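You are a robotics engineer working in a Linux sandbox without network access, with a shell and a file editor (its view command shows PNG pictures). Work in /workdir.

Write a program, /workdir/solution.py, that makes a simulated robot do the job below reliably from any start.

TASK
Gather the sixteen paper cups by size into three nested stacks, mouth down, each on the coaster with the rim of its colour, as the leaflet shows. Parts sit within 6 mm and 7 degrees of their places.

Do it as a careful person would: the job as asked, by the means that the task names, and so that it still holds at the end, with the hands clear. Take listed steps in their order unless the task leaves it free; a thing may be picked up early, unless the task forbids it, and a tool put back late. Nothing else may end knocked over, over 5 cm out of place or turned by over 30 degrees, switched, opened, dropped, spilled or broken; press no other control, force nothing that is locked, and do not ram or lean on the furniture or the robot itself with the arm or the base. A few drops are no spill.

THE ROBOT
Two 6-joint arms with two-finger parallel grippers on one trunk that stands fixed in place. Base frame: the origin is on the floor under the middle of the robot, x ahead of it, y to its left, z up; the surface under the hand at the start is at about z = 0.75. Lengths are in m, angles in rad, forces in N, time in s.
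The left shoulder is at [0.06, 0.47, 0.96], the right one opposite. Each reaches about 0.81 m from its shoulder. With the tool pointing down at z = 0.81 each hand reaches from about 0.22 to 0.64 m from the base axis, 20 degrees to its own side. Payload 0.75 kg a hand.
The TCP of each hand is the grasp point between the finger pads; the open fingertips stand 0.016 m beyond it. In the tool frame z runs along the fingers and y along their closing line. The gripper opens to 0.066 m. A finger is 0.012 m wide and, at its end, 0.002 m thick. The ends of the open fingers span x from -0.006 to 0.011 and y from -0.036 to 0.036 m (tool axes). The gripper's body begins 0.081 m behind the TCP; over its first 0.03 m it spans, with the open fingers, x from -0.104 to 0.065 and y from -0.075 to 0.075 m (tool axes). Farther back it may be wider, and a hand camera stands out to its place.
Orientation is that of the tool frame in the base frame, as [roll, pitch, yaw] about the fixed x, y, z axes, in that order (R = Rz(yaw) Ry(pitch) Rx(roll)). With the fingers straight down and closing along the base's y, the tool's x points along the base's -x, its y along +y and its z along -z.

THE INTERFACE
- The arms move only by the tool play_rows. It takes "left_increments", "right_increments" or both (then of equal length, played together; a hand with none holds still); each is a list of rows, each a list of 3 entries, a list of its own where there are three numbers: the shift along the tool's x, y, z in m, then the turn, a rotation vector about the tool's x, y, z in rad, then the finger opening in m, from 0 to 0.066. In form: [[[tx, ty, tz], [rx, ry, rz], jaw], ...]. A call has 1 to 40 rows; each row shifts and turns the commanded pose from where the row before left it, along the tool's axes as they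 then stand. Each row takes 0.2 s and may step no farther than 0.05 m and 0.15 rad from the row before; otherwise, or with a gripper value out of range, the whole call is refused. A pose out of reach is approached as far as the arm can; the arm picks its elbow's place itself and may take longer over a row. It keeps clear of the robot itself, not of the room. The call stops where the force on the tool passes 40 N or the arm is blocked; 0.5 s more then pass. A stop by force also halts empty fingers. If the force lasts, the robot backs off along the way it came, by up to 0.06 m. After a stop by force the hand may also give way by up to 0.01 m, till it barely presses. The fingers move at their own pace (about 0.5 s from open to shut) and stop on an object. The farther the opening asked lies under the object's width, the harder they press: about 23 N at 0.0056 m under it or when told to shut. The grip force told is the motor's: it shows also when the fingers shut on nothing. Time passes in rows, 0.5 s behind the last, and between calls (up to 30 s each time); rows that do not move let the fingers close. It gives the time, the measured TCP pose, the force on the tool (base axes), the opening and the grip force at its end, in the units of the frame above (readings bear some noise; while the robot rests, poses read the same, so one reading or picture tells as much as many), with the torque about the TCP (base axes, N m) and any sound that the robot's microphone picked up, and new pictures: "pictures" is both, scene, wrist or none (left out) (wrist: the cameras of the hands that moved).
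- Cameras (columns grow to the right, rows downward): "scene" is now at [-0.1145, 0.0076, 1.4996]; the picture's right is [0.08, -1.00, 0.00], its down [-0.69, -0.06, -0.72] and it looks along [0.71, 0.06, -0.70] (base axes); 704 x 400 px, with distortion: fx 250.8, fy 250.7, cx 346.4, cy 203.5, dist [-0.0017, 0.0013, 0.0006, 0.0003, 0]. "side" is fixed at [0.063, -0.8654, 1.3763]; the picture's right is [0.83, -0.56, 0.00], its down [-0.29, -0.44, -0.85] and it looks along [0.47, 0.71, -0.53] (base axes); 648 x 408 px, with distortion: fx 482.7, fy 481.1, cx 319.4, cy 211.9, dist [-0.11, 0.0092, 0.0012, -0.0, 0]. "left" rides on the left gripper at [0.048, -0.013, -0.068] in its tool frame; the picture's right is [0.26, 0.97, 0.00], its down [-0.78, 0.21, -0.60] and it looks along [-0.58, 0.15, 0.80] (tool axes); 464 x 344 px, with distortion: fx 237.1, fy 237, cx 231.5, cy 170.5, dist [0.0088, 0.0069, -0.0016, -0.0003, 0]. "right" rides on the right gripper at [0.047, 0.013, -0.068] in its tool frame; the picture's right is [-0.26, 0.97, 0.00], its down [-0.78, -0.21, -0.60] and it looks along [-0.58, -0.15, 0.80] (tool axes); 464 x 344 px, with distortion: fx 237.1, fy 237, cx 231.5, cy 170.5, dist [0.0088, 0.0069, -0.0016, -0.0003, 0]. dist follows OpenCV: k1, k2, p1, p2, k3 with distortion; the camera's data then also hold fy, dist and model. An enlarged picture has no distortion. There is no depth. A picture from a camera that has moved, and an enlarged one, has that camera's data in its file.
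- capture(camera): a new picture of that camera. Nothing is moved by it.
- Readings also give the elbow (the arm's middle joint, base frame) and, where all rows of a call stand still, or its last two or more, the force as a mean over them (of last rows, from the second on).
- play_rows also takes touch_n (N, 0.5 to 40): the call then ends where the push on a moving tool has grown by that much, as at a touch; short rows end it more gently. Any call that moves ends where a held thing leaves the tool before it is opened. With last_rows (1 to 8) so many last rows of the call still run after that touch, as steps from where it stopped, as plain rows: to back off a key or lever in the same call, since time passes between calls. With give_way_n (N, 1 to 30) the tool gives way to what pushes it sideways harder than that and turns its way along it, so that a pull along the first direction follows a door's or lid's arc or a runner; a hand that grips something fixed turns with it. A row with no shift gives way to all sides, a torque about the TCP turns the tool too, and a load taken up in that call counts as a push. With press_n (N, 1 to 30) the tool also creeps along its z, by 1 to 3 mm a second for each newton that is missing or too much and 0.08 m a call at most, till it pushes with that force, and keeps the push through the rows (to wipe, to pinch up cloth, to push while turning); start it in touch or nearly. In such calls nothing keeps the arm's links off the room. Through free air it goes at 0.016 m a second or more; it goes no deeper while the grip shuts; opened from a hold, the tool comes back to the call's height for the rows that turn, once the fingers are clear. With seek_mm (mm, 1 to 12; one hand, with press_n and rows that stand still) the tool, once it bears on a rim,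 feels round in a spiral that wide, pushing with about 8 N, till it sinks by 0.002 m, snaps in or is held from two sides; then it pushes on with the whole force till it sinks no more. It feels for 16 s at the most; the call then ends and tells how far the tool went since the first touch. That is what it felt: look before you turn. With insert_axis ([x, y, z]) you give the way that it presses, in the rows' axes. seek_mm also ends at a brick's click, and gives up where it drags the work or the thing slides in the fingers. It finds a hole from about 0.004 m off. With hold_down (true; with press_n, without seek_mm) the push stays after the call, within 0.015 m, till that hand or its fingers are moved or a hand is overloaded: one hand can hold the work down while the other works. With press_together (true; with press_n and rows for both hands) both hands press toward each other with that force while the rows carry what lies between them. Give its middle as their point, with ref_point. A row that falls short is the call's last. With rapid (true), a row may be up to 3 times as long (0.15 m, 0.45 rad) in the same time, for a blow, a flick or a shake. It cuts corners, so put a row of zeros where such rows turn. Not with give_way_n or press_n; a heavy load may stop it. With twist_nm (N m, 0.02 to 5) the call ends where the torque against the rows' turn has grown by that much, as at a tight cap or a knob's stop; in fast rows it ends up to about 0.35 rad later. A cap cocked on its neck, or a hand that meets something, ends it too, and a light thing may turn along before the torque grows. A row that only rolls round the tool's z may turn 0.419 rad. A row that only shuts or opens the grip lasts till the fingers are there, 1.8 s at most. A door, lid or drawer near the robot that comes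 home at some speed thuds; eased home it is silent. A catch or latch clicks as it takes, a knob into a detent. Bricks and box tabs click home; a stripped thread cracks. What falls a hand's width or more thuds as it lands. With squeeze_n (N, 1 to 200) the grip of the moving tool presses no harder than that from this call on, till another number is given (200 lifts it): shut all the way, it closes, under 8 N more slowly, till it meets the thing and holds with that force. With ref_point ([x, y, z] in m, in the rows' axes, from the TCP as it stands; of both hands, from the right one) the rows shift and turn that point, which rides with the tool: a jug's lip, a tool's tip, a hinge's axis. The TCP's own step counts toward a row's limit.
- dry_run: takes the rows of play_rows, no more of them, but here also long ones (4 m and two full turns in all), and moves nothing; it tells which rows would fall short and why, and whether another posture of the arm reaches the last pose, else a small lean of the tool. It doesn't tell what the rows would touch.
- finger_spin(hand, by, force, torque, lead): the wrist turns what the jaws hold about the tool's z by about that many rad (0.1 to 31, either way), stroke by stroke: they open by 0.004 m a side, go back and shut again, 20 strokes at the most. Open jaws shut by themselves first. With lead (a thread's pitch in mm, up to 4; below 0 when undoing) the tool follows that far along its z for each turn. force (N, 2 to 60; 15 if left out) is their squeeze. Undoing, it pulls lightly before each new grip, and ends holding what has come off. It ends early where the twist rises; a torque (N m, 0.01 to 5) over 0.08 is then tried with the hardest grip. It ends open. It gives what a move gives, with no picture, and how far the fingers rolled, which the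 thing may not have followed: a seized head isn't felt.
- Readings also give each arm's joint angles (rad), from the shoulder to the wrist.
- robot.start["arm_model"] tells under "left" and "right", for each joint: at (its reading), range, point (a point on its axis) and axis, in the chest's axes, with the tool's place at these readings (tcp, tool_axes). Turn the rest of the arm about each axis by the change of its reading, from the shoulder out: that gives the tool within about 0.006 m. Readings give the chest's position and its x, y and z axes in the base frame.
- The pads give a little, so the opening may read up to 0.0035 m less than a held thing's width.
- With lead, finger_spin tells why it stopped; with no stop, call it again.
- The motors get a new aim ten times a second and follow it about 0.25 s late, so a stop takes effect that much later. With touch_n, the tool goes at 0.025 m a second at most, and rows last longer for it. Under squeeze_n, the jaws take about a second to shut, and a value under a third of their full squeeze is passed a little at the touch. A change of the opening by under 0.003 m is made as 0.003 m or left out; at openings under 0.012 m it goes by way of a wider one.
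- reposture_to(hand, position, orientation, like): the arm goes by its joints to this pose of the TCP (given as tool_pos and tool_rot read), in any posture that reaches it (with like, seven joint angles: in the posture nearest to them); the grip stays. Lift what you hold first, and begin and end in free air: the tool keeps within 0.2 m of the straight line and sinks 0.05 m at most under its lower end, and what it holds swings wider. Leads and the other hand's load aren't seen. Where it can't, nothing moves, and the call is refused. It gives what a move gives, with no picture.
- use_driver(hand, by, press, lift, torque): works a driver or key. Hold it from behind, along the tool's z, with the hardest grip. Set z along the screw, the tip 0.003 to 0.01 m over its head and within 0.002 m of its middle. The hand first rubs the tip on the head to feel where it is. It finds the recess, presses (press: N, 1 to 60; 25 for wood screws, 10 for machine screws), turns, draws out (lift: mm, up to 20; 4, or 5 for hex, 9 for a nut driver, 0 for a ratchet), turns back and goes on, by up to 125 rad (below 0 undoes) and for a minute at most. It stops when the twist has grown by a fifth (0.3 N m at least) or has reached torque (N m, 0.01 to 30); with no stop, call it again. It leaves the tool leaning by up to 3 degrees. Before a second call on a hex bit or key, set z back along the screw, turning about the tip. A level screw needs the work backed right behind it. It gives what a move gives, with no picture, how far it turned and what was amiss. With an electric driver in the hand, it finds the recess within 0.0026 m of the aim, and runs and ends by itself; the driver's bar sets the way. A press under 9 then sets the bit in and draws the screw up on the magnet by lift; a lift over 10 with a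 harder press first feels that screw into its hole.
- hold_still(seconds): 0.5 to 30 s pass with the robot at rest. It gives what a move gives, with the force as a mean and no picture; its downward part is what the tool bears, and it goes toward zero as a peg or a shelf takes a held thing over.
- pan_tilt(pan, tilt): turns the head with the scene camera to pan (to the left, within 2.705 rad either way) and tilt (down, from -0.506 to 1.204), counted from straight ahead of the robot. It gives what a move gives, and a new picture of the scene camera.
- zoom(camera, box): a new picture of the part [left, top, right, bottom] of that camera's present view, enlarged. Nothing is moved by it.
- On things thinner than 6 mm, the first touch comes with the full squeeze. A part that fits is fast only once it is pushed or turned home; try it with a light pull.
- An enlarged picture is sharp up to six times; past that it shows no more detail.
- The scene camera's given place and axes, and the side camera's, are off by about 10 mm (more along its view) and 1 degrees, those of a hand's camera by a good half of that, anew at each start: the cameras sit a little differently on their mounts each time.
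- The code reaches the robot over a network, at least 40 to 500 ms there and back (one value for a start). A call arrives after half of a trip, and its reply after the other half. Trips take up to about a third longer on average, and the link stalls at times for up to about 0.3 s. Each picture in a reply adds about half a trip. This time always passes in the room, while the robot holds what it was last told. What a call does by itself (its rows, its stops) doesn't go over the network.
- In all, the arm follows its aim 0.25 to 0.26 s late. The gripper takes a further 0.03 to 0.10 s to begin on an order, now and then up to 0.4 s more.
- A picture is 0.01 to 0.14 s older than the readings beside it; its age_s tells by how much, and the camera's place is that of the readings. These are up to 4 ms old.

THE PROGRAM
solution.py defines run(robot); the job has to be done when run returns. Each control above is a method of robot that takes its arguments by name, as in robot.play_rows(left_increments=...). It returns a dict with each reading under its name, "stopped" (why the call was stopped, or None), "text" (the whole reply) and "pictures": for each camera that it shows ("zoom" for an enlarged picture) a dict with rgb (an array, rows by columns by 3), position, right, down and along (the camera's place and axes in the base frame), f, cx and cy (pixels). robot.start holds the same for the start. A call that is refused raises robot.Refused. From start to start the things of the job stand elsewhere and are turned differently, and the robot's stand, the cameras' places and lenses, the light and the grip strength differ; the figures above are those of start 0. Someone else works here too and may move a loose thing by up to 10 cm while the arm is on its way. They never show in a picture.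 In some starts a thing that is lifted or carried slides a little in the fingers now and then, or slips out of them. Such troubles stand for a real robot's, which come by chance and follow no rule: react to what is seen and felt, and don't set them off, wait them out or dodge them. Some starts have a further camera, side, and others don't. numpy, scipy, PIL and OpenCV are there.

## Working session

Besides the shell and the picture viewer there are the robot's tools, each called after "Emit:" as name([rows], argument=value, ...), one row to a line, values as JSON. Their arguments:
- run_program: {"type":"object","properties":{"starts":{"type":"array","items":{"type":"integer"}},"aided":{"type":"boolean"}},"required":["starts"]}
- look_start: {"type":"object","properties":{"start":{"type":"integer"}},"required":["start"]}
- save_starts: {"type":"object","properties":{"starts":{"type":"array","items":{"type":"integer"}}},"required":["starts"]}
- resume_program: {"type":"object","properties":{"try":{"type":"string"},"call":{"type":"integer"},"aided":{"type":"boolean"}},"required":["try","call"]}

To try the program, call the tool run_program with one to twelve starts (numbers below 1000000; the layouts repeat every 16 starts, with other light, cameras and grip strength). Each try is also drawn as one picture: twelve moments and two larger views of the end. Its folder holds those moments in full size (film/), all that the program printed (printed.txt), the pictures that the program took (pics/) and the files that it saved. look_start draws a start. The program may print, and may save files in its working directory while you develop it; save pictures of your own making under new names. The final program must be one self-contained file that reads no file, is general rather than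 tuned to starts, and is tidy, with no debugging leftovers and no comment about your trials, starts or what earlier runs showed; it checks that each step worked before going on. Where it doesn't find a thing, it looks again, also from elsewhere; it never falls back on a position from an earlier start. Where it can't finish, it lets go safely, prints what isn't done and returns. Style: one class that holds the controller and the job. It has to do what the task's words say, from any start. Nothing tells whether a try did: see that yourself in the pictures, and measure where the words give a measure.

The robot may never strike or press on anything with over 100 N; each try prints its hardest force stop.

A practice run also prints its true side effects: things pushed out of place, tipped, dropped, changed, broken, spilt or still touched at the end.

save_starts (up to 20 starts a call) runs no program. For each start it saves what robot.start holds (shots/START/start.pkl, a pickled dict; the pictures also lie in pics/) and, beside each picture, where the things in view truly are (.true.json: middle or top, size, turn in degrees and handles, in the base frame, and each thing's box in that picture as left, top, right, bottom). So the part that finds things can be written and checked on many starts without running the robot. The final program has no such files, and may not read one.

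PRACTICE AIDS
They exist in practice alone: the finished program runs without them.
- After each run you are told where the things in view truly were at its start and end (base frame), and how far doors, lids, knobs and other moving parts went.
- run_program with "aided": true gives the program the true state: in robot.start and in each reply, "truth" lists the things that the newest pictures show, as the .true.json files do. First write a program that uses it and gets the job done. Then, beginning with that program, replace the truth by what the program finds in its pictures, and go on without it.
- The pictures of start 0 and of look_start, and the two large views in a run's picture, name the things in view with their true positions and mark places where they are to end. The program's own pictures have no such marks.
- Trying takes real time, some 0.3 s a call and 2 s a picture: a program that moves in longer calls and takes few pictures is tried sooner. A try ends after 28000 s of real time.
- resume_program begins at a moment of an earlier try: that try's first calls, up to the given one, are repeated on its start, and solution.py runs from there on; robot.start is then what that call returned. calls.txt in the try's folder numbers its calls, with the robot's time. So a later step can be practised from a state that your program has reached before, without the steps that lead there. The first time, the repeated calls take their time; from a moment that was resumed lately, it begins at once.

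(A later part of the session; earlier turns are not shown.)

```bash
cd /workdir; cat src/40_room.py src/50_survey.py
```

```text
    # ---------------------------------------------------------------- room to move

    def unexplained(self, view, ground):
        """Which places on the table show in a view as neither the table, the tray nor a known cup."""
        pixels = self.project(view, ground)
        odd = self.inside(view, pixels) & (self.sample(cv2.medianBlur(view.colour["table"], 5), pixels) < 0.5)
        odd &= self.tray_distance(ground) > 0.015
        for cup in self.all_cups():
            odd &= ~self.hidden(ground, view.pose[:3, 3], cup, 0.007)
        return ndimage.binary_opening(odd, np.ones((2, 2)))

    def map_clutter(self, wide, views):
        """Maps the table top, and the room that things other than the cups and the tray may take up on it."""
        cell, corner = 0.01, np.array([0.1, -0.85, TABLE + 0.005])
        grid = corner + cell * np.moveaxis(np.mgrid[0:85, 0:170, 0:32], 0, -1)
        ground, solid = grid[:, :, 0] - 0.005 * UP, np.ones(grid.shape[:3], bool)
        bare = np.zeros(ground.shape[:2], bool)
        for view in [wide] + views:
            table = self.lit_table(view)
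            bare |= self.sample(table, self.project(view, ground)) > 0.5
            solid[solid] = self.sample(cv2.erode(table, np.ones((3, 3))), self.project(view, grid[solid])) < 0.5
        patches, _ = ndimage.label(ndimage.binary_opening(bare))
        large = np.argwhere((patches > 0) & (np.bincount(patches.ravel())[patches] > 100))
        top = cv2.fillConvexPoly(np.zeros(bare.shape, np.uint8), cv2.convexHull(large[:, ::-1].astype(np.int32)), 1) > 0
        behind = np.maximum.accumulate(ndimage.binary_erosion(top, iterations=3), 0)
        taken = ndimage.binary_dilation(self.unexplained(wide, ground) & behind & ~bare, iterations=5, mask=~bare)
        for cup in self.all_cups():
            taken &= self.cup_distance(cup, ground + (cup.end[2] + cup.axis[2] * CUPS[cup.kind].height / 2 - TABLE) * UP) > 0.02
        taken = ndimage.binary_opening(taken & behind, np.ones((3, 3)))
        solid = np.logical_and.accumulate(solid, 2) & taken[..., None]
        solid[:13, :, :9] = True
        self.clutter = Data(cell=cell, corner=corner, solid=solid,
                            distance=cell * (ndimage.distance_transform_edt(~solid) - 0.5),
                            free=cell * ndimage.distance_transform_edt(top & ~taken))

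    def tray_distance(self, points):
        local = (points - np.r_[self.tray.place, TABLE]) @ about(2, self.tray.yaw)
        beyond = abs(local) - [TRAY.length, TRAY.width, TRAY.rim]
        return length(np.maximum(beyond, 0)) + np.minimum(beyond.max(-1), 0)

    @staticmethod
    def cup_distance(cup, points):
        size = CUPS[cup.kind]
        offset = points - cup.end
        along = offset @ cup.axis
        radial = np.sqrt(np.maximum(dot(offset, offset) - along ** 2, 0))
        side = radial - size.end - (size.wall - size.end) * np.clip(along / size.height, 0, 1)
        ends = np.maximum(-along, along - size.height)
        body = np.hypot(np.maximum(side, 0), np.maximum(ends, 0)) + np.minimum(np.maximum(side, ends), 0)
        return np.minimum(body, np.hypot(radial - size.lip, along - size.height + size.roll) - size.roll)

    def clearance(self, points, radii, cups, ground=True):
        """Least distance of sets of balls from all that stands about; height over the table counts double."""
        cells = np.moveaxis((points - self.clutter.corner) / self.clutter.cell, -1, 0)
        distance = ndimage.map_coordinates(self.clutter.distance, cells, order=1, mode="nearest")
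        distance += self.clutter.cell * np.maximum(cells[2] - self.clutter.distance.shape[2], 0)
        if ground:
            distance = np.minimum(distance, np.minimum(2 * (points[..., 2] - TABLE) - radii, self.tray_distance(points)))
        low = points[..., 2] - radii < max([cup.end[2] for cup in cups], default=0) + 0.12
        near, least = points[low], distance[low]
        for cup in cups:
            least = np.minimum(least, self.cup_distance(cup, near))
        distance[low] = least
        return (distance - radii).min(-1)

    @staticmethod
    def hand_balls(jaw):
        finger = FINGER + [0, jaw / 2, 0, 0]
        return np.vstack([PALM, finger, finger * [1, -1, 1, 1]])

    @staticmethod
    def cup_balls(kind):
        """Balls that fill a cup, in its own frame: from the closed end, z towards the mouth."""
        size, angle = CUPS[kind], np.arange(10) * np.pi / 5
        return np.array([[(radius - ball) * np.cos(a), (radius - ball) * np.sin(a), z, ball] for a in angle
                         for radius, z, ball in ((size.end + 0.002, 0.009, 0.01),
                                                 ((size.end + size.wall) / 2 + 0.001, size.height / 2, 0.014),
                                                 (size.lip + 0.003, size.height - 0.007, 0.008))])

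    def room_for(self, cup, others):
        """Least distance of a resting cup from other cups and from the clutter."""
        balls = self.cup_balls(cup.kind)
        return self.clearance(carry(self.cup_frame(cup), balls[:, :3]), balls[:, 3], others, ground=False)

    def arm_balls(self, arm, q, balls):
        """Middles and radii of balls that ride on the tool and of those that fill the forearm, at joint readings."""
        elbow, wrist, _ = self.links(arm, q)
        fore = wrist[:, None] + np.array([0.17, 0.35, 0.55, 0.8])[:, None] * (elbow - wrist)[:, None]
        return np.concatenate([carry(self.true_pose(arm, q), balls[:, :3]), fore], 1), np.r_[balls[:, 3], [0.045] * 4]

    def load_balls(self, arm):
        """Balls that fill the cup in a hand, in the tool frame."""
        load = self.cup_balls(arm.held.kind)
        return np.c_[carry(arm.held.pose, load[:, :3]), load[:, 3]]

    def arm_clearance(self, arm, q, cups, jaw=OPEN, laden=True):
        """Least distance of the forearm, the hand and what it holds from everything else, at joint readings."""
        balls = self.hand_balls(jaw)
        if laden and arm.held:
            balls = np.vstack([balls, self.load_balls(arm)])
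        return self.clearance(*self.arm_balls(arm, q, balls), cups)

    def raised(self, arm, q, height, inward=0.0):
        """Joint readings with the tool at least that high, drawn in so far or as far as the arm's length demands."""
        pose = self.true_pose(arm, q)
        missing = height - pose[2, 3]
        if missing <= 0:
            return q
        way = unit((arm.shoulder - pose[:3, 3] + arm.hand * pose[:3, 2]) * [1, 1, 0])
        shifts = missing * UP + np.outer(inward + np.arange(16) * 0.01, way)
        options, room = self.joints_for(arm, moved(np.tile(pose, (16, 1, 1)), shifts))
        good = (room > 0) & (abs(options - q).max(1) < 1.2)
        return options[good.argmax()] if good.any() else q - [0, missing / 0.55, 0, 0, 0, 0]

    def travel(self, arm, goal, speed=0.2):
        """Goes to joint readings by the lowest way that keeps clear of everything."""
        cups, best, chosen = self.all_cups(), -np.inf, None
        first, last = self.arm_clearance(arm, np.array([arm.joints, goal]), cups)
        for inward, height in product((0, 0.04), TABLE + np.array([0, 0.1, 0.13, 0.16, 0.19, 0.22, 0.25, 0.28, 0.32, 0.37])):
            corners = [arm.joints, *(self.raised(arm, q, height, inward) for q in (arm.joints, goal)), goal]
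            path = np.vstack([np.linspace(a, b, int(abs(b - a).max() / 0.025) + 2)[1:] for a, b in zip(corners, corners[1:])])
            places, clear = self.true_pose(arm, path)[:, :3, 3], self.arm_clearance(arm, path, cups)
            wanted = np.minimum(first + 0.3 * length(places - places[0]), last + 0.3 * length(places - places[-1])) - 0.003
            spare = (clear - np.minimum(wanted, 0.03)).min()
            if spare > best and (clear > np.minimum(wanted - 0.01, 0.005)).all():
                best, chosen = spare, path
            if best >= 0:
                break
        if chosen is None:
            raise RuntimeError(f"no clear way for the {arm.name} arm")
        self.follow(arm, chosen, speed)

    # ---------------------------------------------------------------- looking with the head

    def all_cups(self):
        """The cups that stand about: the loose ones and those in the stacks."""
        return self.loose + [cup for stack in self.stacks.values() for cup in stack]

    def around(self, cup):
        """The cups that stand elsewhere than a cup and its stack."""
        return [other for other in self.all_cups() if length(other.place - cup.place) > 0.02]

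    def forget(self, cup):
        self.loose = [other for other in self.loose if length(other.place - cup.place) > 0.02]

    def missing(self):
        cups = self.all_cups() + [arm.held for arm in self.arms if arm.held]
        return {kind: size.count - sum(cup.kind == kind for cup in cups) for kind, size in CUPS.items()}

    def head_zoom(self, points):
        """An enlarged picture of the scene camera that shows the points."""
        pixels = self.project(self.head, points)
        middle, span = (pixels.min(0) + pixels.max(0)) / 2, np.ptp(pixels, axis=0)
        span = self.head.size * np.clip((span / self.head.size).max(), 1 / 6, 1) - 1
        corner = np.clip(middle - span / 2, 0, self.head.size - 1 - span)
        reply = self.robot.zoom(camera="scene", box=np.r_[corner, corner + span].tolist())
        view = self.develop("scene", reply["pictures"]["zoom"])
        view.pose = self.head.pose
        self.cover_arms(view)
        return view

    def cover_arms(self, view):
        """Marks as covered what is dull grey and lies where the arms are."""
        near = np.zeros(view.covered.shape, np.uint8)
        for arm in self.arms:
            points, radii = self.arm_balls(arm, arm.joints[None], PALM)
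            sizes = (radii + 0.015) * view.f[0] / length(points[0] - view.pose[:3, 3])
            for pixel, size in zip(self.project(view, points[0]), sizes):
                cv2.circle(near, pixel.round().astype(int).tolist(), int(size), 1, -1)
        bright = view.rgb.max(2)
        grey = near * (bright < 100) * (np.ptp(view.rgb, axis=2) < 0.2 * bright)
        grey = cv2.dilate(cv2.morphologyEx(grey, cv2.MORPH_OPEN, np.ones((9, 9))), np.ones((7, 7)))
        view.covered = np.maximum(view.covered, grey)

    @staticmethod
    def extent(thing):
        """Corners of a box around a cup or the tray."""
        box = np.array([[x, y, z] for x in (-1, 1) for y in (-1, 1) for z in (0, 1)])
        if thing.kind == "tray":
            return carry(frame(about(2, thing.yaw), np.r_[thing.place, TABLE]), box * [TRAY.length + 0.01, TRAY.width + 0.01, 0.02])
        return np.r_[thing.place, TABLE] + box * [0.055, 0.055, thing.floor - TABLE + CUPS[thing.kind].height]

    def closeups(self, things):
        """Pictures at the best magnification that together show the things."""
        views, left = [], sorted(things, key=lambda thing: thing.place[1])
        while left:
            points, later = self.extent(left[0]), []
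            for thing in left[1:]:
                both = np.vstack([points, self.extent(thing)])
                if (np.ptp(self.project(self.head, both), axis=0) < self.head.size / 5).all():
                    points = both
                else:
                    later.append(thing)
            views.append(self.head_zoom(points))
            left = later
        return views

    def overview(self):
        return self.head_zoom(np.array([[x, y, TABLE] for x in AREA[0] for y in AREA[1]]))

    def best_view(self, views, thing):
        corners = self.extent(thing)
        return max(views, key=lambda view: self.inside(view, self.project(view, corners), -5).mean() + 1e-5 * view.f[0])

    def first_survey(self, pan, tilt):
        """Finds the tray and the cups, and from the standing cups how the scene camera truly hangs over the table."""
        self.loose, self.tray = [], None
        self.head = self.develop("scene", self.take(self.robot.pan_tilt(pan=pan, tilt=tilt))["pictures"]["scene"])
        wide = self.overview()
        cups = self.detect(wide, [], self.missing(), ["down"], AREA, 0.4)
        if len(cups) < 3:
            raise RuntimeError("no standing cups in sight")
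        views = [wide] + self.closeups(cups)
        for reaches in ((8, 6, 4, 3), (3, 2, 2)):
            cups, _ = self.adjust(views, cups, [1e-5, 1e-5, 0.02, 0.02, 0.02, 1e-5], 0.03, reaches)
            cups = [cup for cup in cups if self.judge(self.best_view(views, cup), cup, cups) > 0.6]
        self.head.pose, self.loose = wide.pose, cups
        self.tray = self.settle([wide], self.search_tray(wide, AREA, np.arange(72) * np.pi / 36), cups, (8, 6, 4, 3))
        self.find_missing(wide)
        self.check_tray(wide)
        return wide

    def displaced(self, views, thing, others):
        """Whether the views clearly show that a cup or the tray is no longer at its place."""
        fits = [self.support(view, self.settle([view], thing, others, (6, 4, 2), self.on_table(thing, 0.003)), others)
                for view in views]
        edges, shares = np.transpose(fits)
        return shares.max() > 0.4 and edges[shares > 0.2].max() < 0.3

    def unmoved(self, view, cup, within):
        """Whether a cup is within so much of its place, as far as a view can tell."""
        others = self.around(cup)
        seen = self.settle([view], cup, others)
        edges, share = self.support(view, seen, others)
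        return share < 0.4 or (edges > 0.5 and length(np.r_[seen.end - cup.end, 0.05 * (seen.axis - cup.axis)]) < within)

    def survey(self):
        """With the arms aside, checks that everything is where it was, and finds what is not."""
        wide = self.overview()
        self.loose = [cup for cup in self.loose if self.unmoved(wide, cup, 0.004)]
        close = self.check_tray(wide)
        for kind, stack in self.stacks.items():
            if stack and not self.unmoved(close, stack[-1], 0.0025):
                self.inspect(kind)
        self.find_missing(wide)
        if self.missing() != self.lost:
            for kind, stack in self.stacks.items():
                if stack and self.missing()[kind]:
                    self.inspect(kind)
            self.search()
        self.lost = self.missing()
        self.loose = [self.look_closer(cup) if self.propped(cup) and not cup.measured else cup for cup in self.loose]
        for cup in self.loose:
            if cup.axis[2] < -0.98 and length(cup.place - self.coaster(self.tray, cup.kind)) < 0.01:
                self.forget(cup)
                self.set_stack(cup.kind, cup.place, max(len(self.stacks[cup.kind]), 1))
                self.inspect(cup.kind)

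    def check_tray(self, wide):
        """Follows the tray, with its stacks, if it has moved; gives a close picture of them."""
        def closeup():
            tops = [self.stacked(kind, self.coaster(self.tray, kind), size.count) for kind, size in CUPS.items()]
            return self.head_zoom(np.vstack([self.extent(thing) for thing in [self.tray] + tops]))

        old, view = self.tray, closeup()
        self.tray = self.settle([view], old, self.all_cups())
        if self.support(view, self.tray, self.all_cups())[0] > 0.6:
            return view
        rough = self.search_tray(wide, old.place[:, None] + [-0.15, 0.15], old.yaw + np.linspace(-1, 1, 41))
        self.tray = self.settle([wide], rough, self.all_cups(), (8, 6, 4, 3))
        view = closeup()
        self.tray = self.settle([view], self.snap(view, self.tray, self.all_cups(), 0.008), self.all_cups())
        if self.support(view, self.tray, self.all_cups())[0] < 0.4:
            self.tray = old
            raise RuntimeError("the tray is not in sight")
        for kind, stack in self.stacks.items():
            if stack:
                self.set_stack(kind, stack[-1].place + self.coaster(self.tray, kind) - self.coaster(old, kind), len(stack))
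        return view

    def find_missing(self, wide):
        """Adds the cups that a view shows beside the known ones, each checked in a close picture."""
        for _ in range(2):
            if not any(self.missing().values()):
                return
            spare = {kind: count + (count > 0) for kind, count in self.missing().items()}
            new = self.detect(wide, self.all_cups(), spare, STATES, AREA, 0.4)
            views, known = self.closeups(new), self.all_cups()
            new = [self.reconsider(self.best_view(views, cup), cup, known + new) for cup in new]
            for cup in sorted(new, key=lambda cup: -cup.score):
                if cup.score > 0.55 and self.missing()[cup.kind] > 0 and not any(self.clash(cup, other) for other in self.all_cups()):
                    self.loose.append(cup)

    def reconsider(self, view, cup, others):
        """The best reading of a cup from a close picture: where it was thought to be, or lying some other way."""
        others = [other for other in others if other is not cup]
        best = self.settle([view], cup, others)
        if self.judge(view, best, others) < 0.8:
            area = cup.place[:, None] + [-0.05, 0.05]
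            missing = {kind: int(kind == cup.kind) for kind in CUPS}
            for rival in self.detect(view, others, missing, STATES, area, best.score):
                best = rival
        return best

    # ---------------------------------------------------------------- looking with a hand

    def hand_view(self, arm):
        """A new picture of a hand's camera, placed by the arm's model."""
        self.send(arm, [arm.command] * 2)
        view = self.develop(arm.name, self.robot.capture(camera=arm.name)["pictures"][arm.name])
        view.pose = view.told = self.true_pose(arm) @ self.camera_on_hand(arm, arm.errors)
        corners = np.vstack([FINGER[:, :3] + FINGER[:, 3:] * way for way in np.vstack([np.eye(3), -np.eye(3)])])
        corners = corners[corners[:, 2] > -0.055] + [0, self.width(arm) / 2, 0]
        for side in (-1, 1):
            pixels = self.project(view, carry(self.true_pose(arm), corners * [1, side, 1]))
            cv2.fillConvexPoly(view.covered, cv2.convexHull(pixels.round().astype(np.int32)), 1)
        return view

    def view_from(self, arm, q):
        """A picture of a hand's camera from other joint readings; None if the arm does not get there."""
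        try:
            self.travel(arm, q)
        except RuntimeError as trouble:
            print(trouble)
            self.anchor(arm)
            return None
        return self.hand_view(arm)

    def in_view(self, view, things):
        return [thing for thing in things if self.visible(view, thing, things, 16).share > 0.15]

    def locate(self, arm, view, doubt):
        """Finds a hand camera's true place from the known things in its picture, and learns the arm's errors by it."""
        things = self.loose + [stack[-1] for stack in self.stacks.values() if stack] + [self.tray]
        if doubt > 0.02:
            self.aim(view, things[:-1], doubt)
        prior = [doubt / 5] * 3 + [doubt / 2] * 3
        for reaches in ((10, 7, 5) if doubt > 0.02 else (5, 4), (3, 2, 2)):
            things = self.in_view(view, things)
            if len(things) < 2:
                return False
            things, spread = self.adjust([view], things, prior, 0.0005, reaches)
            fits = np.array([self.support(view, thing, things) for thing in things])
            things = [thing for thing, (share, _) in zip(things, fits) if share > 0.55]
        good = fits[:, 0] > 0.55
        if good.sum() < 2 or fits[good, 1].sum() < max(1.2, 0.6 * fits[:, 1].sum()):
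            view.pose = view.told
            return False
        sharp = np.linalg.cholesky(np.linalg.inv(spread + np.diag([0.0004] * 3 + [0.0015] * 3) ** 2)).T
        arm.shots.append(Data(joints=arm.joints, way=arm.way, pose=view.pose, sharp=sharp))
        self.learn(arm)
        return True

    def calibrate(self, arm):
        """Looks at the cups from postures that differ in every joint; gives the views that could be placed."""
        views, middle = [], np.mean([cup.place for cup in self.loose], 0)
        for x, across, height, swing, tilt, roll in (
                (0.36, 0.16, 0.26, 0.0, 0.1, 0.0), (0.42, 0.08, 0.23, 0.4, 0.5, -0.5), (0.5, 0.2, 0.22, -0.6, 0.5, 0.5),
                (0.34, 0.3, 0.22, 0.3, 0.25, 0.9), (0.5, 0.05, 0.24, 0.0, 0.65, 1.4), (0.48, 0.12, 0.22, 0.5, 0.8, 2.6),
                (0.45, 0.32, 0.25, 0.9, 0.7, 2.0), (0.4, 0.12, 0.22, -1.0, 0.6, -1.2), (0.5, 0.1, 0.23, -0.4, 0.75, -2.6),
                (0.3, 0.1, 0.21, -0.3, 0.3, -0.6)):
            place = np.array([x, 0.5 * middle[1] - arm.sign * across, TABLE + height])
            heading = np.arctan2(*(place - arm.shoulder)[1::-1])
            q, room = self.joints_for(arm, self.pointing(place, heading + arm.sign * swing, tilt, arm.sign * roll))
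            if room < 0.05 or self.arm_clearance(arm, q[None], self.all_cups())[0] < 0.04:
                continue
            view = self.view_from(arm, q)
            if view and self.locate(arm, view, 0.2 if len(arm.shots) < 2 else 0.08):
                views.append(view)
        return views

    def look_over_clutter(self, arm):
        """Views from high over an arm's own side, which show how tall the things there are."""
        views = []
        for x, out, heading in ((0.24, 0.2, 1.0), (0.36, 0.27, 1.4), (0.46, 0.2, 1.8), (0.42, 0.08, 1.2)):
            place = np.array([x, arm.shoulder[1] - arm.sign * out, TABLE + 0.37])
            q, room = self.joints_for(arm, self.pointing(place, arm.sign * heading, 0.3))
            cells = np.argwhere(self.clutter.solid[:, :, 12]) * self.clutter.cell + self.clutter.corner[:2]
            if room > 0.05 and (length(cells - place[:2]) < 0.3).any():
                views.append(self.view_from(arm, q))
        return [view for view in views if view]

    def peek(self, point, distance):
        """A picture from straight above a point, by the free hand that gets there best; None if neither does."""
        cameras = frame(about(2, STANDING_SPINS) @ about(0, np.pi), point + distance * UP)
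        options = []
        for arm in self.arms:
            q, room = self.joints_for(arm, cameras @ np.linalg.inv(self.camera_on_hand(arm, arm.errors)))
            ease = np.minimum(room - 0.03, 5 * (self.arm_clearance(arm, q, self.all_cups()) - 0.03)).clip(max=0.25)
            options += [(one - 0.05 * abs(joints[[3, 5]]).sum(), arm, joints) for one, joints in zip(ease, q)
                        if one > 0 and not arm.held]
        if not options:
            return None
        _, arm, q = max(options, key=lambda option: option[0])
        view = self.view_from(arm, q)
        self.park(arm)
        return view

    def search(self):
        """Looks for missing cups from above, first where the stacks hide the table from the head."""
        for x, y in product((0.62, 0.38), self.tray.place[1] + np.array([0, -0.2, 0.2, -0.38, 0.38])):
            if not any(self.missing().values()):
                return
            view = self.peek(np.array([x, np.clip(y, *AREA[1]), TABLE]), 0.3)
            if view:
                self.loose += self.detect(view, self.all_cups(), self.missing(), STATES, AREA, 0.55)

    def look_closer(self, cup):
        """A cup that may be propped up, as the head and a hand's camera over it show it."""
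        cup.measured = True
        hand = self.peek(np.r_[cup.place, TABLE + 0.05], 0.22)
        if not hand:
            return cup
        views, others = [self.head_zoom(self.extent(cup)), hand], self.around(cup)
        sight = self.head.pose[:3, 3] - cup.end
        lifted = [self.shifted(cup, np.r_[sight * (TABLE + height - cup.floor) / sight[2], 0, 0]) for height in (0, 0.008, 0.016)]
        tries = [self.settle(views, self.snap(hand, one, others, 0.01), others, (8, 6, 4, 3, 2), play=0.001) for one in lifted]
        return max([cup] + tries, key=lambda one: self.agreement(views, one, others))

    def stacked(self, kind, place, level):
        """A cup in a stack, the lowest being at level 0."""
        cup = self.new_cup(kind, "down", place, floor=TABLE + TRAY.cork + level * CUPS[kind].rise)
        cup.loose = False
        return cup

    def set_stack(self, kind, place, count):
        self.stacks[kind] = [self.stacked(kind, place, level) for level in range(count)]

    def measure_stack(self, kind, hand):
        """Counts and places a stack from a hand's picture and one of the head; tells whether they show it."""
        size, stack = CUPS[kind], self.stacks[kind]
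        place, others, found = stack[-1].place, self.around(stack[-1]), []
        head = self.head_zoom(self.extent(self.stacked(kind, place, size.count + 3)))
        for level, span in product(range(size.count + 5), (0.004, 0.012)):
            views = [head, Data(**vars(hand))]
            top = self.snap(head, self.stacked(kind, place, level), others, span)
            top = self.settle(views, top, others, (8, 6, 4, 3, 2), [0.004, 0.004, 0.004, 0.04, 0.04], 0.0005)
            surprise = 0.15 * ramp(length(top.place - place), 0.001, 0.008) + 0.03 * (abs(top.floor - stack[-1].floor) > 0.003)
            found.append((self.agreement(views, top, others), surprise, top))
        agreement, _, top = max(found, key=lambda one: one[0] - one[1])
        self.note("stack", [hand, head], cup=stack[-1], seen=top, agreement=agreement, info=f"floor {top.floor - TABLE:.4f} axis {top.axis} off {1000 * (top.place - self.coaster(self.tray, kind)).round(4)}")
        if agreement < 0.55:
            return False
        count = round((top.floor - TABLE - TRAY.cork) / size.rise) + 1
        self.set_stack(kind, top.place, int(np.clip(count, 1, len(stack) + self.missing()[kind])))
        if abs(top.floor - self.stacks[kind][-1].floor) < 0.0035 and length(top.axis[:2]) < 0.04:
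            self.set_stack(kind, self.settle([head], self.stacks[kind][-1], others).place, len(self.stacks[kind]))
        else:
            self.stacks[kind][-1] = top
        return True

    def inspect(self, kind):
        """Looks at a stack that seems to have changed; if it is not there, its cups count as missing."""
        top = self.stacks[kind][-1]
        for distance in (0.2, 0.26):
            view = self.peek(top.end, distance)
            if view is None or self.measure_stack(kind, view):
                return
        if not self.unmoved(self.head_zoom(self.extent(top)), top, 0.004):
            self.stacks[kind] = []

    def held_cup(self, arm):
        """The cup in a hand, where it is believed to be, and by how much the fingers squash it."""
        tool, size = self.true_pose(arm), CUPS[arm.held.kind]
        pose = tool @ arm.held.pose
        depth = dot(carry(tool, TIP * UP) - pose[:3, 3], pose[:3, 2])
        diameter = 2 * (size.end + (size.wall - size.end) * depth / size.height)
        return Data(kind=arm.held.kind, state="held", tool=tool, end=pose[:3, 3], axis=pose[:3, 2],
                    squash=min(1, self.width(arm) / diameter))

    def agreement(self, views, cup, others):
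        """Share of a cup's outline, over all that the views show of it, that lies on edges."""
        edges, shares = np.transpose([self.support(view, cup, others) for view in views])
        return edges @ shares / max(shares.sum(), 0.4)

    def measure_held(self, arm, hand, head):
        """Finds how the cup sits in the fingers and how far the arm is off, if the pictures show it."""
        cup, others, best = self.held_cup(arm), self.all_cups(), 0.35
        steady = abs(self.width(arm) - arm.held.width) < 0.0005
        arm.held.width, arm.held.seen = self.width(arm), False
        tries = [(cup, [0.001, 0.001, 0.001, 0.015, 0.005], 0.08 * steady)]
        for view in (hand, head):
            slid = self.snap(view, self.snap(view, cup, others, 0.016), others, 0.005)
            tries.append((slid, [0.005, 0.005, 0.001, 0.06, 0.01], 0))
        for start, prior, favour in tries:
            views = [hand, Data(**vars(head))]
            seen = self.settle(views, start, others, (8, 6, 4, 3, 2), prior, 0.0015)
            agreement = self.agreement(views, seen, others)
            if agreement + favour > best:
                best, arm.held.seen = agreement + favour, True
                arm.held.pose, arm.held.drift = self.in_hand(cup.tool, seen), gap(views[1].pose, head.pose)[:3]

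    @staticmethod
    def in_hand(tool, cup):
        """A cup's frame as seen from the tool, with its y along the closing line."""
        across = unit(np.cross(tool[:3, 1], cup.axis))
        return np.linalg.inv(tool) @ frame(np.c_[across, np.cross(cup.axis, across), cup.axis], cup.end)
```

```bash
cd /workdir; cat src/60_plan.py src/70_handle.py; cat dev/x8.py dev/quiet.py; cat dev/rec.py
```

```text
    # ---------------------------------------------------------------- choosing grasps

    @staticmethod
    def cup_frame(cup):
        """A resting cup's own frame: at its closed end, z towards its mouth, y level."""
        across = unit(np.cross([-np.sin(cup.yaw), np.cos(cup.yaw), 0], cup.axis))
        return frame(np.c_[across, np.cross(cup.axis, across), cup.axis], cup.end)

    @staticmethod
    def holds(kind):
        """The tool's poses in a cup's frame for all the grasps, which take it near its closed end."""
        lean, beyond, mouthward, _ = GRASPS.T
        steep = ramp(abs(lean), 0.3, 1.9)
        depth = 0.011 + 0.011 * steep if kind == "white" else 0.014 + 0.015 * steep + mouthward
        return frame(about(1, lean), np.outer(depth, UP)) @ frame(np.eye(3), np.outer(beyond - TIP, UP))

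    @staticmethod
    def opening(kind, hold):
        """How wide the fingers open for a hold: fully where they pass the cup's lip."""
        return np.where(hold[..., 2, 2] < -0.35, OPEN, min(OPEN, 2 * CUPS[kind].end + 0.014))

    @staticmethod
    def backed(pose, distance):
        """Tool poses drawn back along the fingers."""
        return moved(pose, -distance * pose[..., :3, 2])

    def grasp_costs(self, arm, cup, holds, others, lift):
        """For each hold and each spin about a resting cup's axis, the tool's pose and how risky it is."""
        spins = LYING_SPINS if cup.state == "side" else STANDING_SPINS
        poses = self.cup_frame(cup) @ frame(about(2, spins), np.zeros(3)) @ holds[:, None]
        costs = np.full(poses.shape[:2], np.inf)
        jaws = np.broadcast_to(self.opening(cup.kind, holds)[:, None], costs.shape)
        possible = (poses[..., 2, 2] < -0.2) & self.inverse(arm, moved(poses, -0.03 * unit(cup.end - arm.shoulder)))[1]
        for jaw in np.unique(jaws[possible]):
            usable = possible & (jaws == jaw)
            chosen = poses[usable]
            q, room = self.joints_for(arm, np.stack([chosen, self.backed(chosen, APPROACH / 2), self.backed(chosen, APPROACH),
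                                                     moved(chosen, lift / 2 * UP), moved(chosen, lift * UP)]))
            swing, room = abs(q - q[0]).max((0, 2)), room.min(0)
            reached = (room > 0.03) & (swing < 1.0)
            usable[usable] = reached
            if not reached.any():
                continue
            q, chosen = q[:, reached], chosen[reached]
            clear = self.arm_clearance(arm, q.reshape(-1, 6), others, jaw, False).reshape(len(q), -1).min(0)
            balls = self.hand_balls(jaw)
            balls = balls[balls[:, 2] < -0.015]
            own = (self.cup_distance(cup, carry(chosen, balls[:, :3])) - balls[:, 3]).min(-1)
            cost = (4 * ramp(clear, 0.022, 0.002) ** 2 + 2 * ramp(own, 0.004, 0.0) + ramp(room[reached], 0.25, 0.03)
                    + swing[reached] + 0.5 * (1 + chosen[:, 2, 2]) + 2 * abs(chosen[:, 2, 1]) + 0.08 * abs(q[0][:, [3, 5]]).sum(1))
            costs[usable] = np.where((clear > 0.003) & (own > 0), cost, np.inf)
        return poses, costs

    # ---------------------------------------------------------------- planning a cup's way

    def seat(self, kind):
        """A cup where the next one of its kind is to stand, from how high it comes down and how far it is let fall."""
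        stack, place = self.stacks[kind], self.coaster(self.tray, kind)
        if stack:
            inward = place - stack[-1].place
            place = stack[-1].place + unit(inward) * min(length(inward), NUDGE)
        seat = self.stacked(kind, place, len(stack))
        seat.lift, seat.drop = (CUPS[kind].height + 0.002, 0.016) if stack else (0.03, 0.002)
        seat.risk = 0
        return seat

    def spots(self, kind, others, lying):
        """Cups as they could be put down on the free parts of the table."""
        grid = np.stack(np.meshgrid(np.arange(0.27, 0.67, 0.01), np.arange(-0.6, 0.5, 0.01)), -1).reshape(-1, 2)
        cells = ((grid - self.clutter.corner[:2]) / self.clutter.cell).T
        edge = ndimage.map_coordinates(self.clutter.free, cells, order=1)
        points = np.c_[grid, np.full(len(grid), TABLE + 0.01)]
        room = np.minimum.reduce([edge - 0.005, self.tray_distance(points)]
                                 + [self.cup_distance(cup, points + [[[0, 0, 0]], [[0, 0, 0.025]]]).min(0) for cup in others])
        patch = np.floor((grid - grid[0]) / 0.1 + 1e-6) @ [1, 10]
        balls, spots = self.cup_balls(kind), []
        for index in (np.argmax(room * (patch == one)) for one in np.unique(patch[room > CUPS[kind].lip + 0.012])):
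            options = [("down", 0)] + [("side", yaw) for yaw in STANDING_SPINS[::2] if lying and edge[index] > 0.075]
            for state, yaw in options:
                spot = self.new_cup(kind, state, grid[index], yaw)
                shadow = carry(self.cup_frame(spot), balls[:, :3]) * [1, 1, 0] + TABLE * UP
                clear = min(self.room_for(spot, others), self.tray_distance(shadow).min() - 0.005)
                spot.lift, spot.drop = 0.035, 0.002
                spot.risk = 0.7 * (state == "side") + ramp(clear, 0.035, 0.01)
                if clear > 0.01:
                    spots.append(spot)
        return spots

    def hold_costs(self, cup, others, lift):
        """For each arm and each grasp in turn, how risky it is to take a resting cup, or to leave it so."""
        near = [other for other in others if 0.02 < length(other.place - cup.place) < 0.35]
        holds, risks = self.holds(cup.kind), GRASPS[:, 3]
        return np.concatenate([self.grasp_costs(arm, cup, holds, near, lift)[1].min(1) + risks for arm in self.arms])

    def taking_costs(self, cup, others):
        """The risks of all grasps on a cup, higher for those that have already failed there."""
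        costs = self.hold_costs(cup, others, LIFT)
        for place, choice in self.failed:
            costs[choice] += 2 * (length(place - cup.place) < 0.02)
        return costs

    def stops(self, kind, cup, spots):
        """The seat and the spots, the risk of each grasp at each of them, and that of going on from there."""
        others, seat = [other for other in self.all_cups() if other is not cup], self.seat(kind)
        stops = [seat] + spots
        costs = np.array([self.hold_costs(stop, others, stop.lift) for stop in stops])
        steps = (costs[:, None] + costs).min(2) + MOVE
        free = self.room_for(seat, [other for other in self.loose if other is not cup]) > 0
        risks, left = np.array([stop.risk for stop in stops]), np.r_[0 if free else np.inf, np.full(len(spots), np.inf)]
        for _ in range(2):
            left[1:] = (steps + risks + left).min(1)[1:]
        return stops, costs, risks + left

    def move(self, cup, choice, target, cost):
        return Data(cup=cup, arm=self.arms[choice // len(GRASPS)], hold=self.holds(cup.kind)[choice % len(GRASPS)],
                    choice=choice, target=target, cost=cost)

    def route(self, cup, relay):
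        """The first move of a cup's safest way to its stack, with up to two stops on the table if relay is set."""
        others = self.around(cup)
        first = self.taking_costs(cup, others)
        spots = self.spots(cup.kind, others, cup.state != "down") if relay and np.isfinite(first).any() else []
        stops, costs, onward = self.stops(cup.kind, cup, spots)
        totals = first + costs + onward[:, None]
        stop, choice = np.unravel_index(totals.argmin(), totals.shape)
        return self.move(cup, choice, stops[stop], totals.min())

    def urgency(self, cup):
        """How much riskier it gets to take a cup once the stack of its kind has grown."""
        others, place = self.around(cup), self.coaster(self.tray, cup.kind)
        full = [self.stacked(cup.kind, place, level) for level in (0, CUPS[cup.kind].count - 1)]
        later = self.hold_costs(cup, [other for other in others if other.kind != cup.kind] + full, LIFT).min()
        return min(later, 8) - min(self.hold_costs(cup, others, LIFT).min(), 8)

    def plan(self, kind):
        """The best move for any loose cup of a kind, or None."""
        cups = [cup for cup in self.loose if cup.kind == kind]
        urgent = [cup for cup in cups if len(cups) > 1 and self.urgency(cup) > 0.5]
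        for group, relay in product((urgent, cups), (False, True)):
            best = min((self.route(cup, relay) for cup in group), key=lambda move: move.cost, default=None)
            if best and best.cost < (np.inf if relay else MOVE + 1):
                return best
        return None

    def unblock(self, kind):
        """A move that takes some other cup out of the way of a cup of this kind or of its seat, or None."""
        for cup in [cup for cup in self.loose if cup.kind == kind] + [self.seat(kind)]:
            near = [other for other in self.loose if other.kind != kind and length(other.place - cup.place) < 0.14]
            for other in sorted(near, key=lambda other: length(other.place - cup.place)):
                others = self.around(other)
                first = self.taking_costs(other, others)
                spots = [spot for spot in self.spots(other.kind, others, other.state != "down")
                         if length(spot.place - cup.place) > 0.18]
                stops, costs, onward = self.stops(other.kind, other, spots)
                totals = first + costs + np.r_[np.inf, np.minimum(onward[1:], 20)][:, None]
                stop, choice = np.unravel_index(totals.argmin(), totals.shape)
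                if np.isfinite(totals.min()):
                    return self.move(other, choice, stops[stop], totals.min())
        return None

    def destination(self, arm, may_stack):
        """The best place for the cup in a hand, as it now sits there, or None."""
        kind, hold = arm.held.kind, np.linalg.inv(arm.held.pose)
        stops, _, onward = self.stops(kind, None, self.spots(kind, self.all_cups(), True))
        costs = np.array([self.grasp_costs(arm, stop, hold[None], self.around(stop), stop.lift)[1].min() for stop in stops])
        totals = costs + np.r_[onward[0] if may_stack else np.inf, np.minimum(onward[1:], 20)]
        return stops[totals.argmin()] if np.isfinite(totals.min()) else None

    # ---------------------------------------------------------------- handling a cup

    def park(self, arm):
        """Takes an arm aside, out of whatever it was doing."""
        if arm.command is None:
            self.anchor(arm)
        if arm.held and not self.holding(arm):
            arm.held = None
        if arm.escape is not None:
            goal, arm.escape = arm.escape, None
            self.slide(arm, goal, 0.04)
        if abs(arm.joints - arm.rest).max() > 0.1:
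            self.travel(arm, arm.rest)
            self.anchor(arm)
        if not arm.held and arm.jaw != OPEN:
            self.grip(arm, OPEN)

    def holding(self, arm):
        return self.held_cup(arm).squash > 0.6

    def look(self, arm, cup):
        """Pictures of a hand's camera and, enlarged around a cup, of the scene camera."""
        middle = cup.end + cup.axis * CUPS[cup.kind].height / 2
        return [self.hand_view(arm), self.head_zoom(middle + 0.08 * np.vstack([np.eye(3), -np.eye(3)]))]

    def check_around(self, views, place, held=()):
        """Makes sure that the things near a place have not been moved; each may raise the alarm only once."""
        things = self.loose + [stack[-1] for stack in self.stacks.values() if stack] + [self.tray]
        for thing in things:
            others = [*held, *(self.all_cups() if thing is self.tray else self.around(thing))]
            if length(thing.place - place) < 0.2 and not thing.doubted and self.displaced(views, thing, others):
                thing.doubted = True
                raise RuntimeError(f"something has moved at {thing.place.round(2)}")

    def best_pose(self, arm, cup, hold, lift):
        """The tool's safest pose for a hold on a resting cup."""
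        poses, costs = self.grasp_costs(arm, cup, hold[None], self.around(cup), lift)
        if not np.isfinite(costs.min()):
            raise RuntimeError(f"no room for the {arm.name} hand")
        return poses[0, costs[0].argmin()]

    def sight(self, hand, head, cup, span, least):
        """A cup as a hand's camera sees it from close by, within span of where it was and with the least trust."""
        others, prior = self.around(cup), self.on_table(cup, span / 2)
        prior[2] += 0.002
        near, far = (self.settle([hand], self.snap(hand, cup, others, reach), others, prior=prior) for reach in (span, 0.02))
        (edges, share), (rival, _), (witness, seen) = (self.support(view, one, others) for view, one in
                                                       ((hand, near), (hand, far), (head, cup)))
        self.note("sight", [hand, head], cup=cup, seen=near, fits=[edges, share, rival, witness, seen])
        witness *= ramp(seen, 0.1, 0.3)
        trust = (edges + 0.5 * witness) * (share > 0.15 and rival < edges + 0.15)
        if trust > 0.6:
            self.loose = [near if other is cup else other for other in self.loose]
            return near
        if trust > least or witness > 0.6:
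            return cup
        self.forget(cup)
        raise RuntimeError(f"the {cup.kind} cup is not where it was")

    def close_on(self, arm, cup, hold, lift):
        """Brings the open fingers round a cup, led by the hand's camera, and shuts them gently."""
        grasp = self.best_pose(arm, cup, hold, lift)
        relative = np.linalg.inv(self.cup_frame(cup)) @ grasp
        self.travel(arm, self.joints_for(arm, self.backed(grasp, APPROACH))[0])
        self.grip(arm, self.opening(cup.kind, hold))
        for distance, span, least in ((0.6 * APPROACH, 0.008, 0.6), (0, 0.003, 0.35)):
            views = self.look(arm, cup)
            cup = self.sight(*views, cup, span, least)
            self.check_around(views, cup.place)
            grasp = self.cup_frame(cup) @ relative
            arm.escape = self.backed(grasp, APPROACH)
            self.slide(arm, self.backed(grasp, distance), 0.03)
            self.trim(arm, self.backed(grasp, distance))
        self.grip(arm, 0, squeeze_n=SQUEEZE)
        arm.held = Data(kind=cup.kind, pose=self.in_hand(self.true_pose(arm), cup), width=self.width(arm),
                        drift=np.zeros(3), seen=True, tries=0)
        arm.held.pose[1, 3] = 0
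        if not self.holding(arm):
            raise RuntimeError(f"the {arm.name} hand has missed the {cup.kind} cup")

    def pick(self, move):
        """Takes a cup and lifts it."""
        arm = move.arm
        self.close_on(arm, move.cup, move.hold, LIFT)
        self.forget(move.cup)
        arm.escape = moved(self.true_pose(arm), LIFT * UP)
        self.slide(arm, arm.escape, 0.04)
        arm.escape = None
        self.watch_held(arm)

    def watch_held(self, arm):
        """Measures how the cup sits in the hand; gives the pictures and how far its mouth has slid."""
        before, mouth = arm.held.pose, CUPS[arm.held.kind].height * UP
        views = self.look(arm, self.held_cup(arm))
        if not self.holding(arm):
            raise RuntimeError(f"the {arm.name} hand has lost the {arm.held.kind} cup")
        self.measure_held(arm, *views)
        slid = length(carry(arm.held.pose, mouth) - carry(before, mouth))
        self.note("held", views, cup=self.held_cup(arm), agreement=self.agreement(views, self.held_cup(arm), self.all_cups()) * (1 if arm.held.seen else -1), slid=slid, before=before, pose=arm.held.pose, info=(1000 * arm.held.drift).round(1))
        return views, slid

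    def lower(self, arm, aim, height, speed=0.03):
        """Brings the held cup to a height over the pose it is to have."""
        goal = moved(aim, height * UP - arm.held.drift) @ np.linalg.inv(arm.held.pose)
        self.slide(arm, goal, speed)
        self.trim(arm, goal)

    def hover(self, arm, target):
        """Lines the held cup up over its target; gives the pose that the cup is to have."""
        for _ in range(4):
            pose = self.best_pose(arm, target, np.linalg.inv(arm.held.pose), target.lift)
            aim = pose @ arm.held.pose
            self.travel(arm, self.joints_for(arm, moved(pose, (target.lift + 0.015) * UP))[0], 0.15)
            views, slid = self.watch_held(arm)
            self.check_around(views, target.place, [self.held_cup(arm)])
            if slid < 0.006:
                self.lower(arm, aim, target.lift)
                if self.watch_held(arm)[1] < 0.004 and (arm.held.seen or target.loose):
                    return aim
        raise RuntimeError(f"the {target.kind} cup is not seen to sit still in the hand")

    def place(self, arm, target):
        """Sets the held cup down on its target, and checks the stack if that is where it goes."""
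        aim = self.hover(arm, target)
        self.lower(arm, aim, target.lift)
        arm.escape = self.true_pose(arm)
        self.lower(arm, aim, target.lift - 0.022, 0.025)
        if self.watch_held(arm)[1] > 0.006:
            raise RuntimeError(f"the {target.kind} cup has shifted on the way down")
        try:
            self.lower(arm, aim, target.drop, 0.025)
        except RuntimeError as trouble:
            print(trouble)
            self.anchor(arm)
        (self.loose if target.loose else self.stacks[target.kind]).append(target)
        self.release(arm, not target.loose)

    def release(self, arm, on_stack):
        """Opens the fingers and takes the arm aside; a stack is measured on the way."""
        kind, hold = arm.held.kind, np.linalg.inv(arm.held.pose)
        arm.held, arm.escape = None, self.backed(self.true_pose(arm), APPROACH)
        self.grip(arm, self.opening(kind, hold))
        self.slide(arm, arm.escape, 0.04)
        arm.escape, view = None, self.hand_view(arm)
        self.park(arm)
        if on_stack and not self.measure_stack(kind, view):
            self.inspect(kind)

    def shed(self, arm):
        """Lets go of a cup that cannot be set down squarely, from just over a free part of the table."""
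        cups, height = self.all_cups(), TABLE + 0.012 + max(TIP, self.load_balls(arm)[:, 2:].sum(1).max())
        places = np.array([np.r_[spot.place, height] for spot in self.spots(arm.held.kind, cups, False)])
        q, room = self.joints_for(arm, self.pointing(places[:, None], STANDING_SPINS, 0))
        q, room = q[room > 0.05], room[room > 0.05]
        self.travel(arm, q[(self.arm_clearance(arm, q, cups) + 0.005 * room).argmax()], 0.1)
        self.release(arm, False)

    def unload(self, arm, may_stack):
        """Gets a cup out of a hand after a placing that failed, asking less with each try."""
        arm.held.tries += 1
        target = self.destination(arm, may_stack and arm.held.seen and arm.held.tries < 3)
        if target and arm.held.tries < 5:
            self.place(arm, target)
        else:
            self.shed(arm)

    def stack_error(self, kind):
        """The shift that takes the top cup of a stack to its place, and whether it is too far off to be left so."""
        stack = self.stacks[kind]
        if not stack:
            return np.zeros(3), False
        top, proper = stack[-1], self.stacked(kind, self.coaster(self.tray, kind), len(stack) - 1)
        shift = proper.end - top.end + (proper.axis - top.axis) * CUPS[kind].height / 2
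        return shift, length(shift) > 0.0045 or length(top.axis[:2]) > 0.07

    def straighten(self, kind):
        """Takes a stack by its top cup and eases it into its place."""
        top = self.stacks[kind][-1]
        costs = self.hold_costs(top, self.all_cups(), 0)
        move = self.move(top, costs.argmin(), None, costs.min())
        try:
            self.close_on(move.arm, top, move.hold, 0)
            goal = moved(self.true_pose(move.arm), self.stack_error(kind)[0])
            self.slide(move.arm, goal, 0.015)
            self.trim(move.arm, goal)
        finally:
            if move.arm.held:
                if move.arm.command is None:
                    self.anchor(move.arm)
                self.release(move.arm, True)

    # ---------------------------------------------------------------- the job

    def attempt(self, action, *arguments):
        """Runs an action and gives its result; if it runs into trouble, tells what that was and gives None."""
        try:
            return action(*arguments)
        except Exception as trouble:
            print(trouble)
            return None

    def prepare(self, pan, tilt):
        """Takes the arms aside, finds the things of the job, and learns the arms' errors and the free room."""
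        for arm in self.arms:
            arm.shots, arm.agreeing, arm.errors = [], 0, ARM_USUAL.copy()
            self.anchor(arm)
            self.follow(arm, [self.raised(arm, arm.joints, TABLE + 0.33), arm.rest], 0.2)
        wide, views = self.first_survey(pan, tilt), []
        self.map_clutter(wide, views)
        for arm in self.arms:
            views += self.calibrate(arm) + self.look_over_clutter(arm)
            self.park(arm)
            if arm.agreeing < 4:
                raise RuntimeError(f"the {arm.name} hand's camera shows too little of what the head sees")
        self.search()
        self.map_clutter(wide, views)
        return True

    def step(self, kind, straightened):
        """Looks at the table and does the next thing for one stack; tells whether there was anything to do."""
        for arm in self.arms:
            self.park(arm)
        self.survey()
        for arm in self.arms:
            if arm.held:
                self.unload(arm, arm.held.kind == kind)
                return True
        count = len(self.stacks[kind])
        if self.stack_error(kind)[1] and straightened.count(count) < 2:
            straightened.append(count)
            self.straighten(kind)
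            return True
        if not any(cup.kind == kind for cup in self.loose) or self.missing()[kind] > 1:
            return False
        move = self.plan(kind) or self.unblock(kind)
        if move:
            self.announce(move)
            self.failed.append((move.cup.place, move.choice))
            self.pick(move)
            self.place(move.arm, move.target)
            self.failed.pop()
        return move is not None

    def done(self, kind):
        return len(self.stacks[kind]) == CUPS[kind].count and not self.stack_error(kind)[1]

    def build(self, kind):
        """Works on one stack until nothing more can be done for it."""
        straightened = []
        for _ in range(STEPS):
            if self.attempt(self.step, kind, straightened) is False:
                return

    def let_go(self, arm):
        """Puts down a cup that a hand still holds, and takes the arm aside."""
        self.park(arm)
        if arm.held:
            self.unload(arm, False)
        return True

    def work(self):
        """Builds the stacks in the leaflet's order, and once more any that is then not finished."""
        if not any(self.attempt(self.prepare, pan, tilt) for pan, tilt in HEAD_POSES):
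            print("Not done: no cup is stacked.")
            return
        for kind in 2 * list(CUPS):
            if not self.done(kind):
                self.build(kind)
        for arm in self.arms:
            if not any(self.attempt(self.let_go, arm) for _ in range(6)):
                print(f"Not done: the {arm.name} hand is not clear.")
        for kind, size in CUPS.items():
            if not self.done(kind):
                print(f"Not done: the {kind} stack has {len(self.stacks[kind])} of {size.count} cups"
                      f"{' and is out of place' if self.stack_error(kind)[1] else ''}.")
def run(robot):
    S=CupStacker(robot); t=time.time()
    S.work()
    S.note('end',[S.overview()]+S.closeups([S.tray])); dump(S,'end.pkl')
    print('\n'*0+'END',{k:(len(v),(1000*S.stack_error(k)[0]).round(1).tolist()) for k,v in S.stacks.items()},round(time.time()-t),'s')

import builtins
def print(*a):
    with open('log.txt','a') as f: builtins.print(*a,file=f)


import pickle, time, traceback, os
np.set_printoptions(precision=4, suppress=True, linewidth=200)
def plain(o):
    if isinstance(o,Data):
        d={k:plain(v) for k,v in vars(o).items() if k not in ('colour',)}
        if 'rgb' in d: d['rgb']=np.clip(d['rgb']+0.5,0,255).astype('u1'); d['covered']=d['covered'].astype('u1')
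        return Data(**d)
    if isinstance(o,list): return [plain(x) for x in o]
    if isinstance(o,dict): return {k:plain(v) for k,v in o.items()}
    return o
def dump(S,name='state.pkl'):
    pickle.dump(plain({k:v for k,v in vars(S).items() if k not in ('robot','reply') and not callable(v)}),open(name,'wb'))
def draw(S,view,cups,k=1.5,label=True,edges=()):
    im=cv2.resize(np.clip(view.rgb[...,::-1],0,255).astype('u1'),None,fx=k,fy=k,interpolation=cv2.INTER_CUBIC)
    for e in [S.visible(view,c,cups) for c in cups]+list(edges):
        if len(e.points):
            for p in S.project(view,e.points): cv2.circle(im,tuple(int(round(v*16)) for v in (p+0.5)*k-0.5),14,(0,0,255),-1,cv2.LINE_AA,4)
    return im
NOTES=[0]
def pack(v):
    v=plain(v); v.rgb=cv2.imencode('.jpg',v.rgb,[cv2.IMWRITE_JPEG_QUALITY,97,cv2.IMWRITE_JPEG_SAMPLING_FACTOR,cv2.IMWRITE_JPEG_SAMPLING_FACTOR_444])[1]; v.covered=cv2.imencode('.png',v.covered)[1]; return v
def note(S,tag,views,**k):
    NOTES[0]+=1; n=NOTES[0]
    with open('notes.pkl','ab') as f:
        pickle.dump(Data(n=n,tag=tag,views=[pack(v) for v in views],others=plain(S.all_cups()),tray=S.tray,tools=[S.true_pose(a) for a in S.arms],
                     widths=[S.reply[a.name+'_gripper_width'] for a in S.arms],**plain(k)),f)
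    t=f'   #{n} t={S.reply["time"]:.0f} {tag}'
    if 'seen' in k: t+=f" d={1000*(k['seen'].end-k['cup'].end).round(4)} dyaw={np.degrees(k['seen'].yaw-k['cup'].yaw):.1f}"
    if 'pose' in k: t+=f" sq={k['cup'].squash:.2f} d={1000*(k['pose']-k['before'])[:3,3].round(4)} turn={np.degrees(gap(k['before'],k['pose'])[3:]).round(1)} slid={1000*k['slid']:.1f}"
    for key in ('fits','agreement','info'):
        if key in k: t+=f" {key}={np.round(k[key],2).tolist() if key!='info' else k[key]}"
    print(t)
CupStacker.note=note
def announce(S,m):
    g=GRASPS[m.choice%len(GRASPS)]
    print(f'{m.cup.kind} {m.cup.state} {m.cup.place.round(2)} {m.arm.name} lean {np.degrees(g[0]):.0f}/{g[1]*1000:.0f} cost {m.cost:.2f} ->','seat' if not m.target.loose else f'{m.target.state} {m.target.place.round(2)} {np.degrees(m.target.yaw):.0f}')
    NOTES.append(0); dump(S,f'state{len(NOTES)-1:02d}.pkl') if False else None
CupStacker.announce=announce
def traced(name,show=lambda S,a,r:''):
    f=getattr(CupStacker,name)
    def g(S,*a,**k):
        print(f'  > {name}',*[x for x in a if isinstance(x,str)]); r=f(S,*a,**k); t=show(S,a,r)
        if t: print(f'  < {name}',t)
        return r
    setattr(CupStacker,name,g)
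for name in ('inspect','straighten','unblock','search_tray','peek','shed'): traced(name)

traced('destination',lambda S,a,r:f'{not r.loose} {r.state} {r.place}' if r else 'none')
_fm=CupStacker.find_missing
def find_missing(S,wide):
    before=list(S.loose); m=S.missing(); _fm(S,wide)
    if any(m.values()) and S.clutter is not None:
        new=[c for c in S.loose if not any(c is o for o in before)]
        S.note('find',[wide],info=f"missing {list(m.values())} found "+' '.join(f'{c.kind} {c.state} {c.place} {np.degrees(c.yaw):.0f} s={c.score:.2f}' for c in new))
CupStacker.find_missing=find_missing
_pr=CupStacker.prepare
def prepare(S,*x): _pr(S,*x); dump(S); print("prepared",S.missing(),[(len(a.shots),int(a.agreeing)) for a in S.arms]); return True
CupStacker.prepare=prepare
_lc=CupStacker.look_closer
def look_closer(S,cup):
    r=_lc(S,cup); print(f'  < look_closer d={1000*(r.end-cup.end).round(4)} axis {cup.axis} -> {r.axis} floor {r.floor-TABLE:.4f}'); return r
CupStacker.look_closer=look_closer
_at=CupStacker.attempt
def attempt(S,action,*a):
    def g(*a):
        try: return action(*a)
        except RuntimeError: raise
        except Exception: print('EXC',traceback.format_exc()); raise
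    return _at(S,g,*a)
CupStacker.attempt=attempt
```

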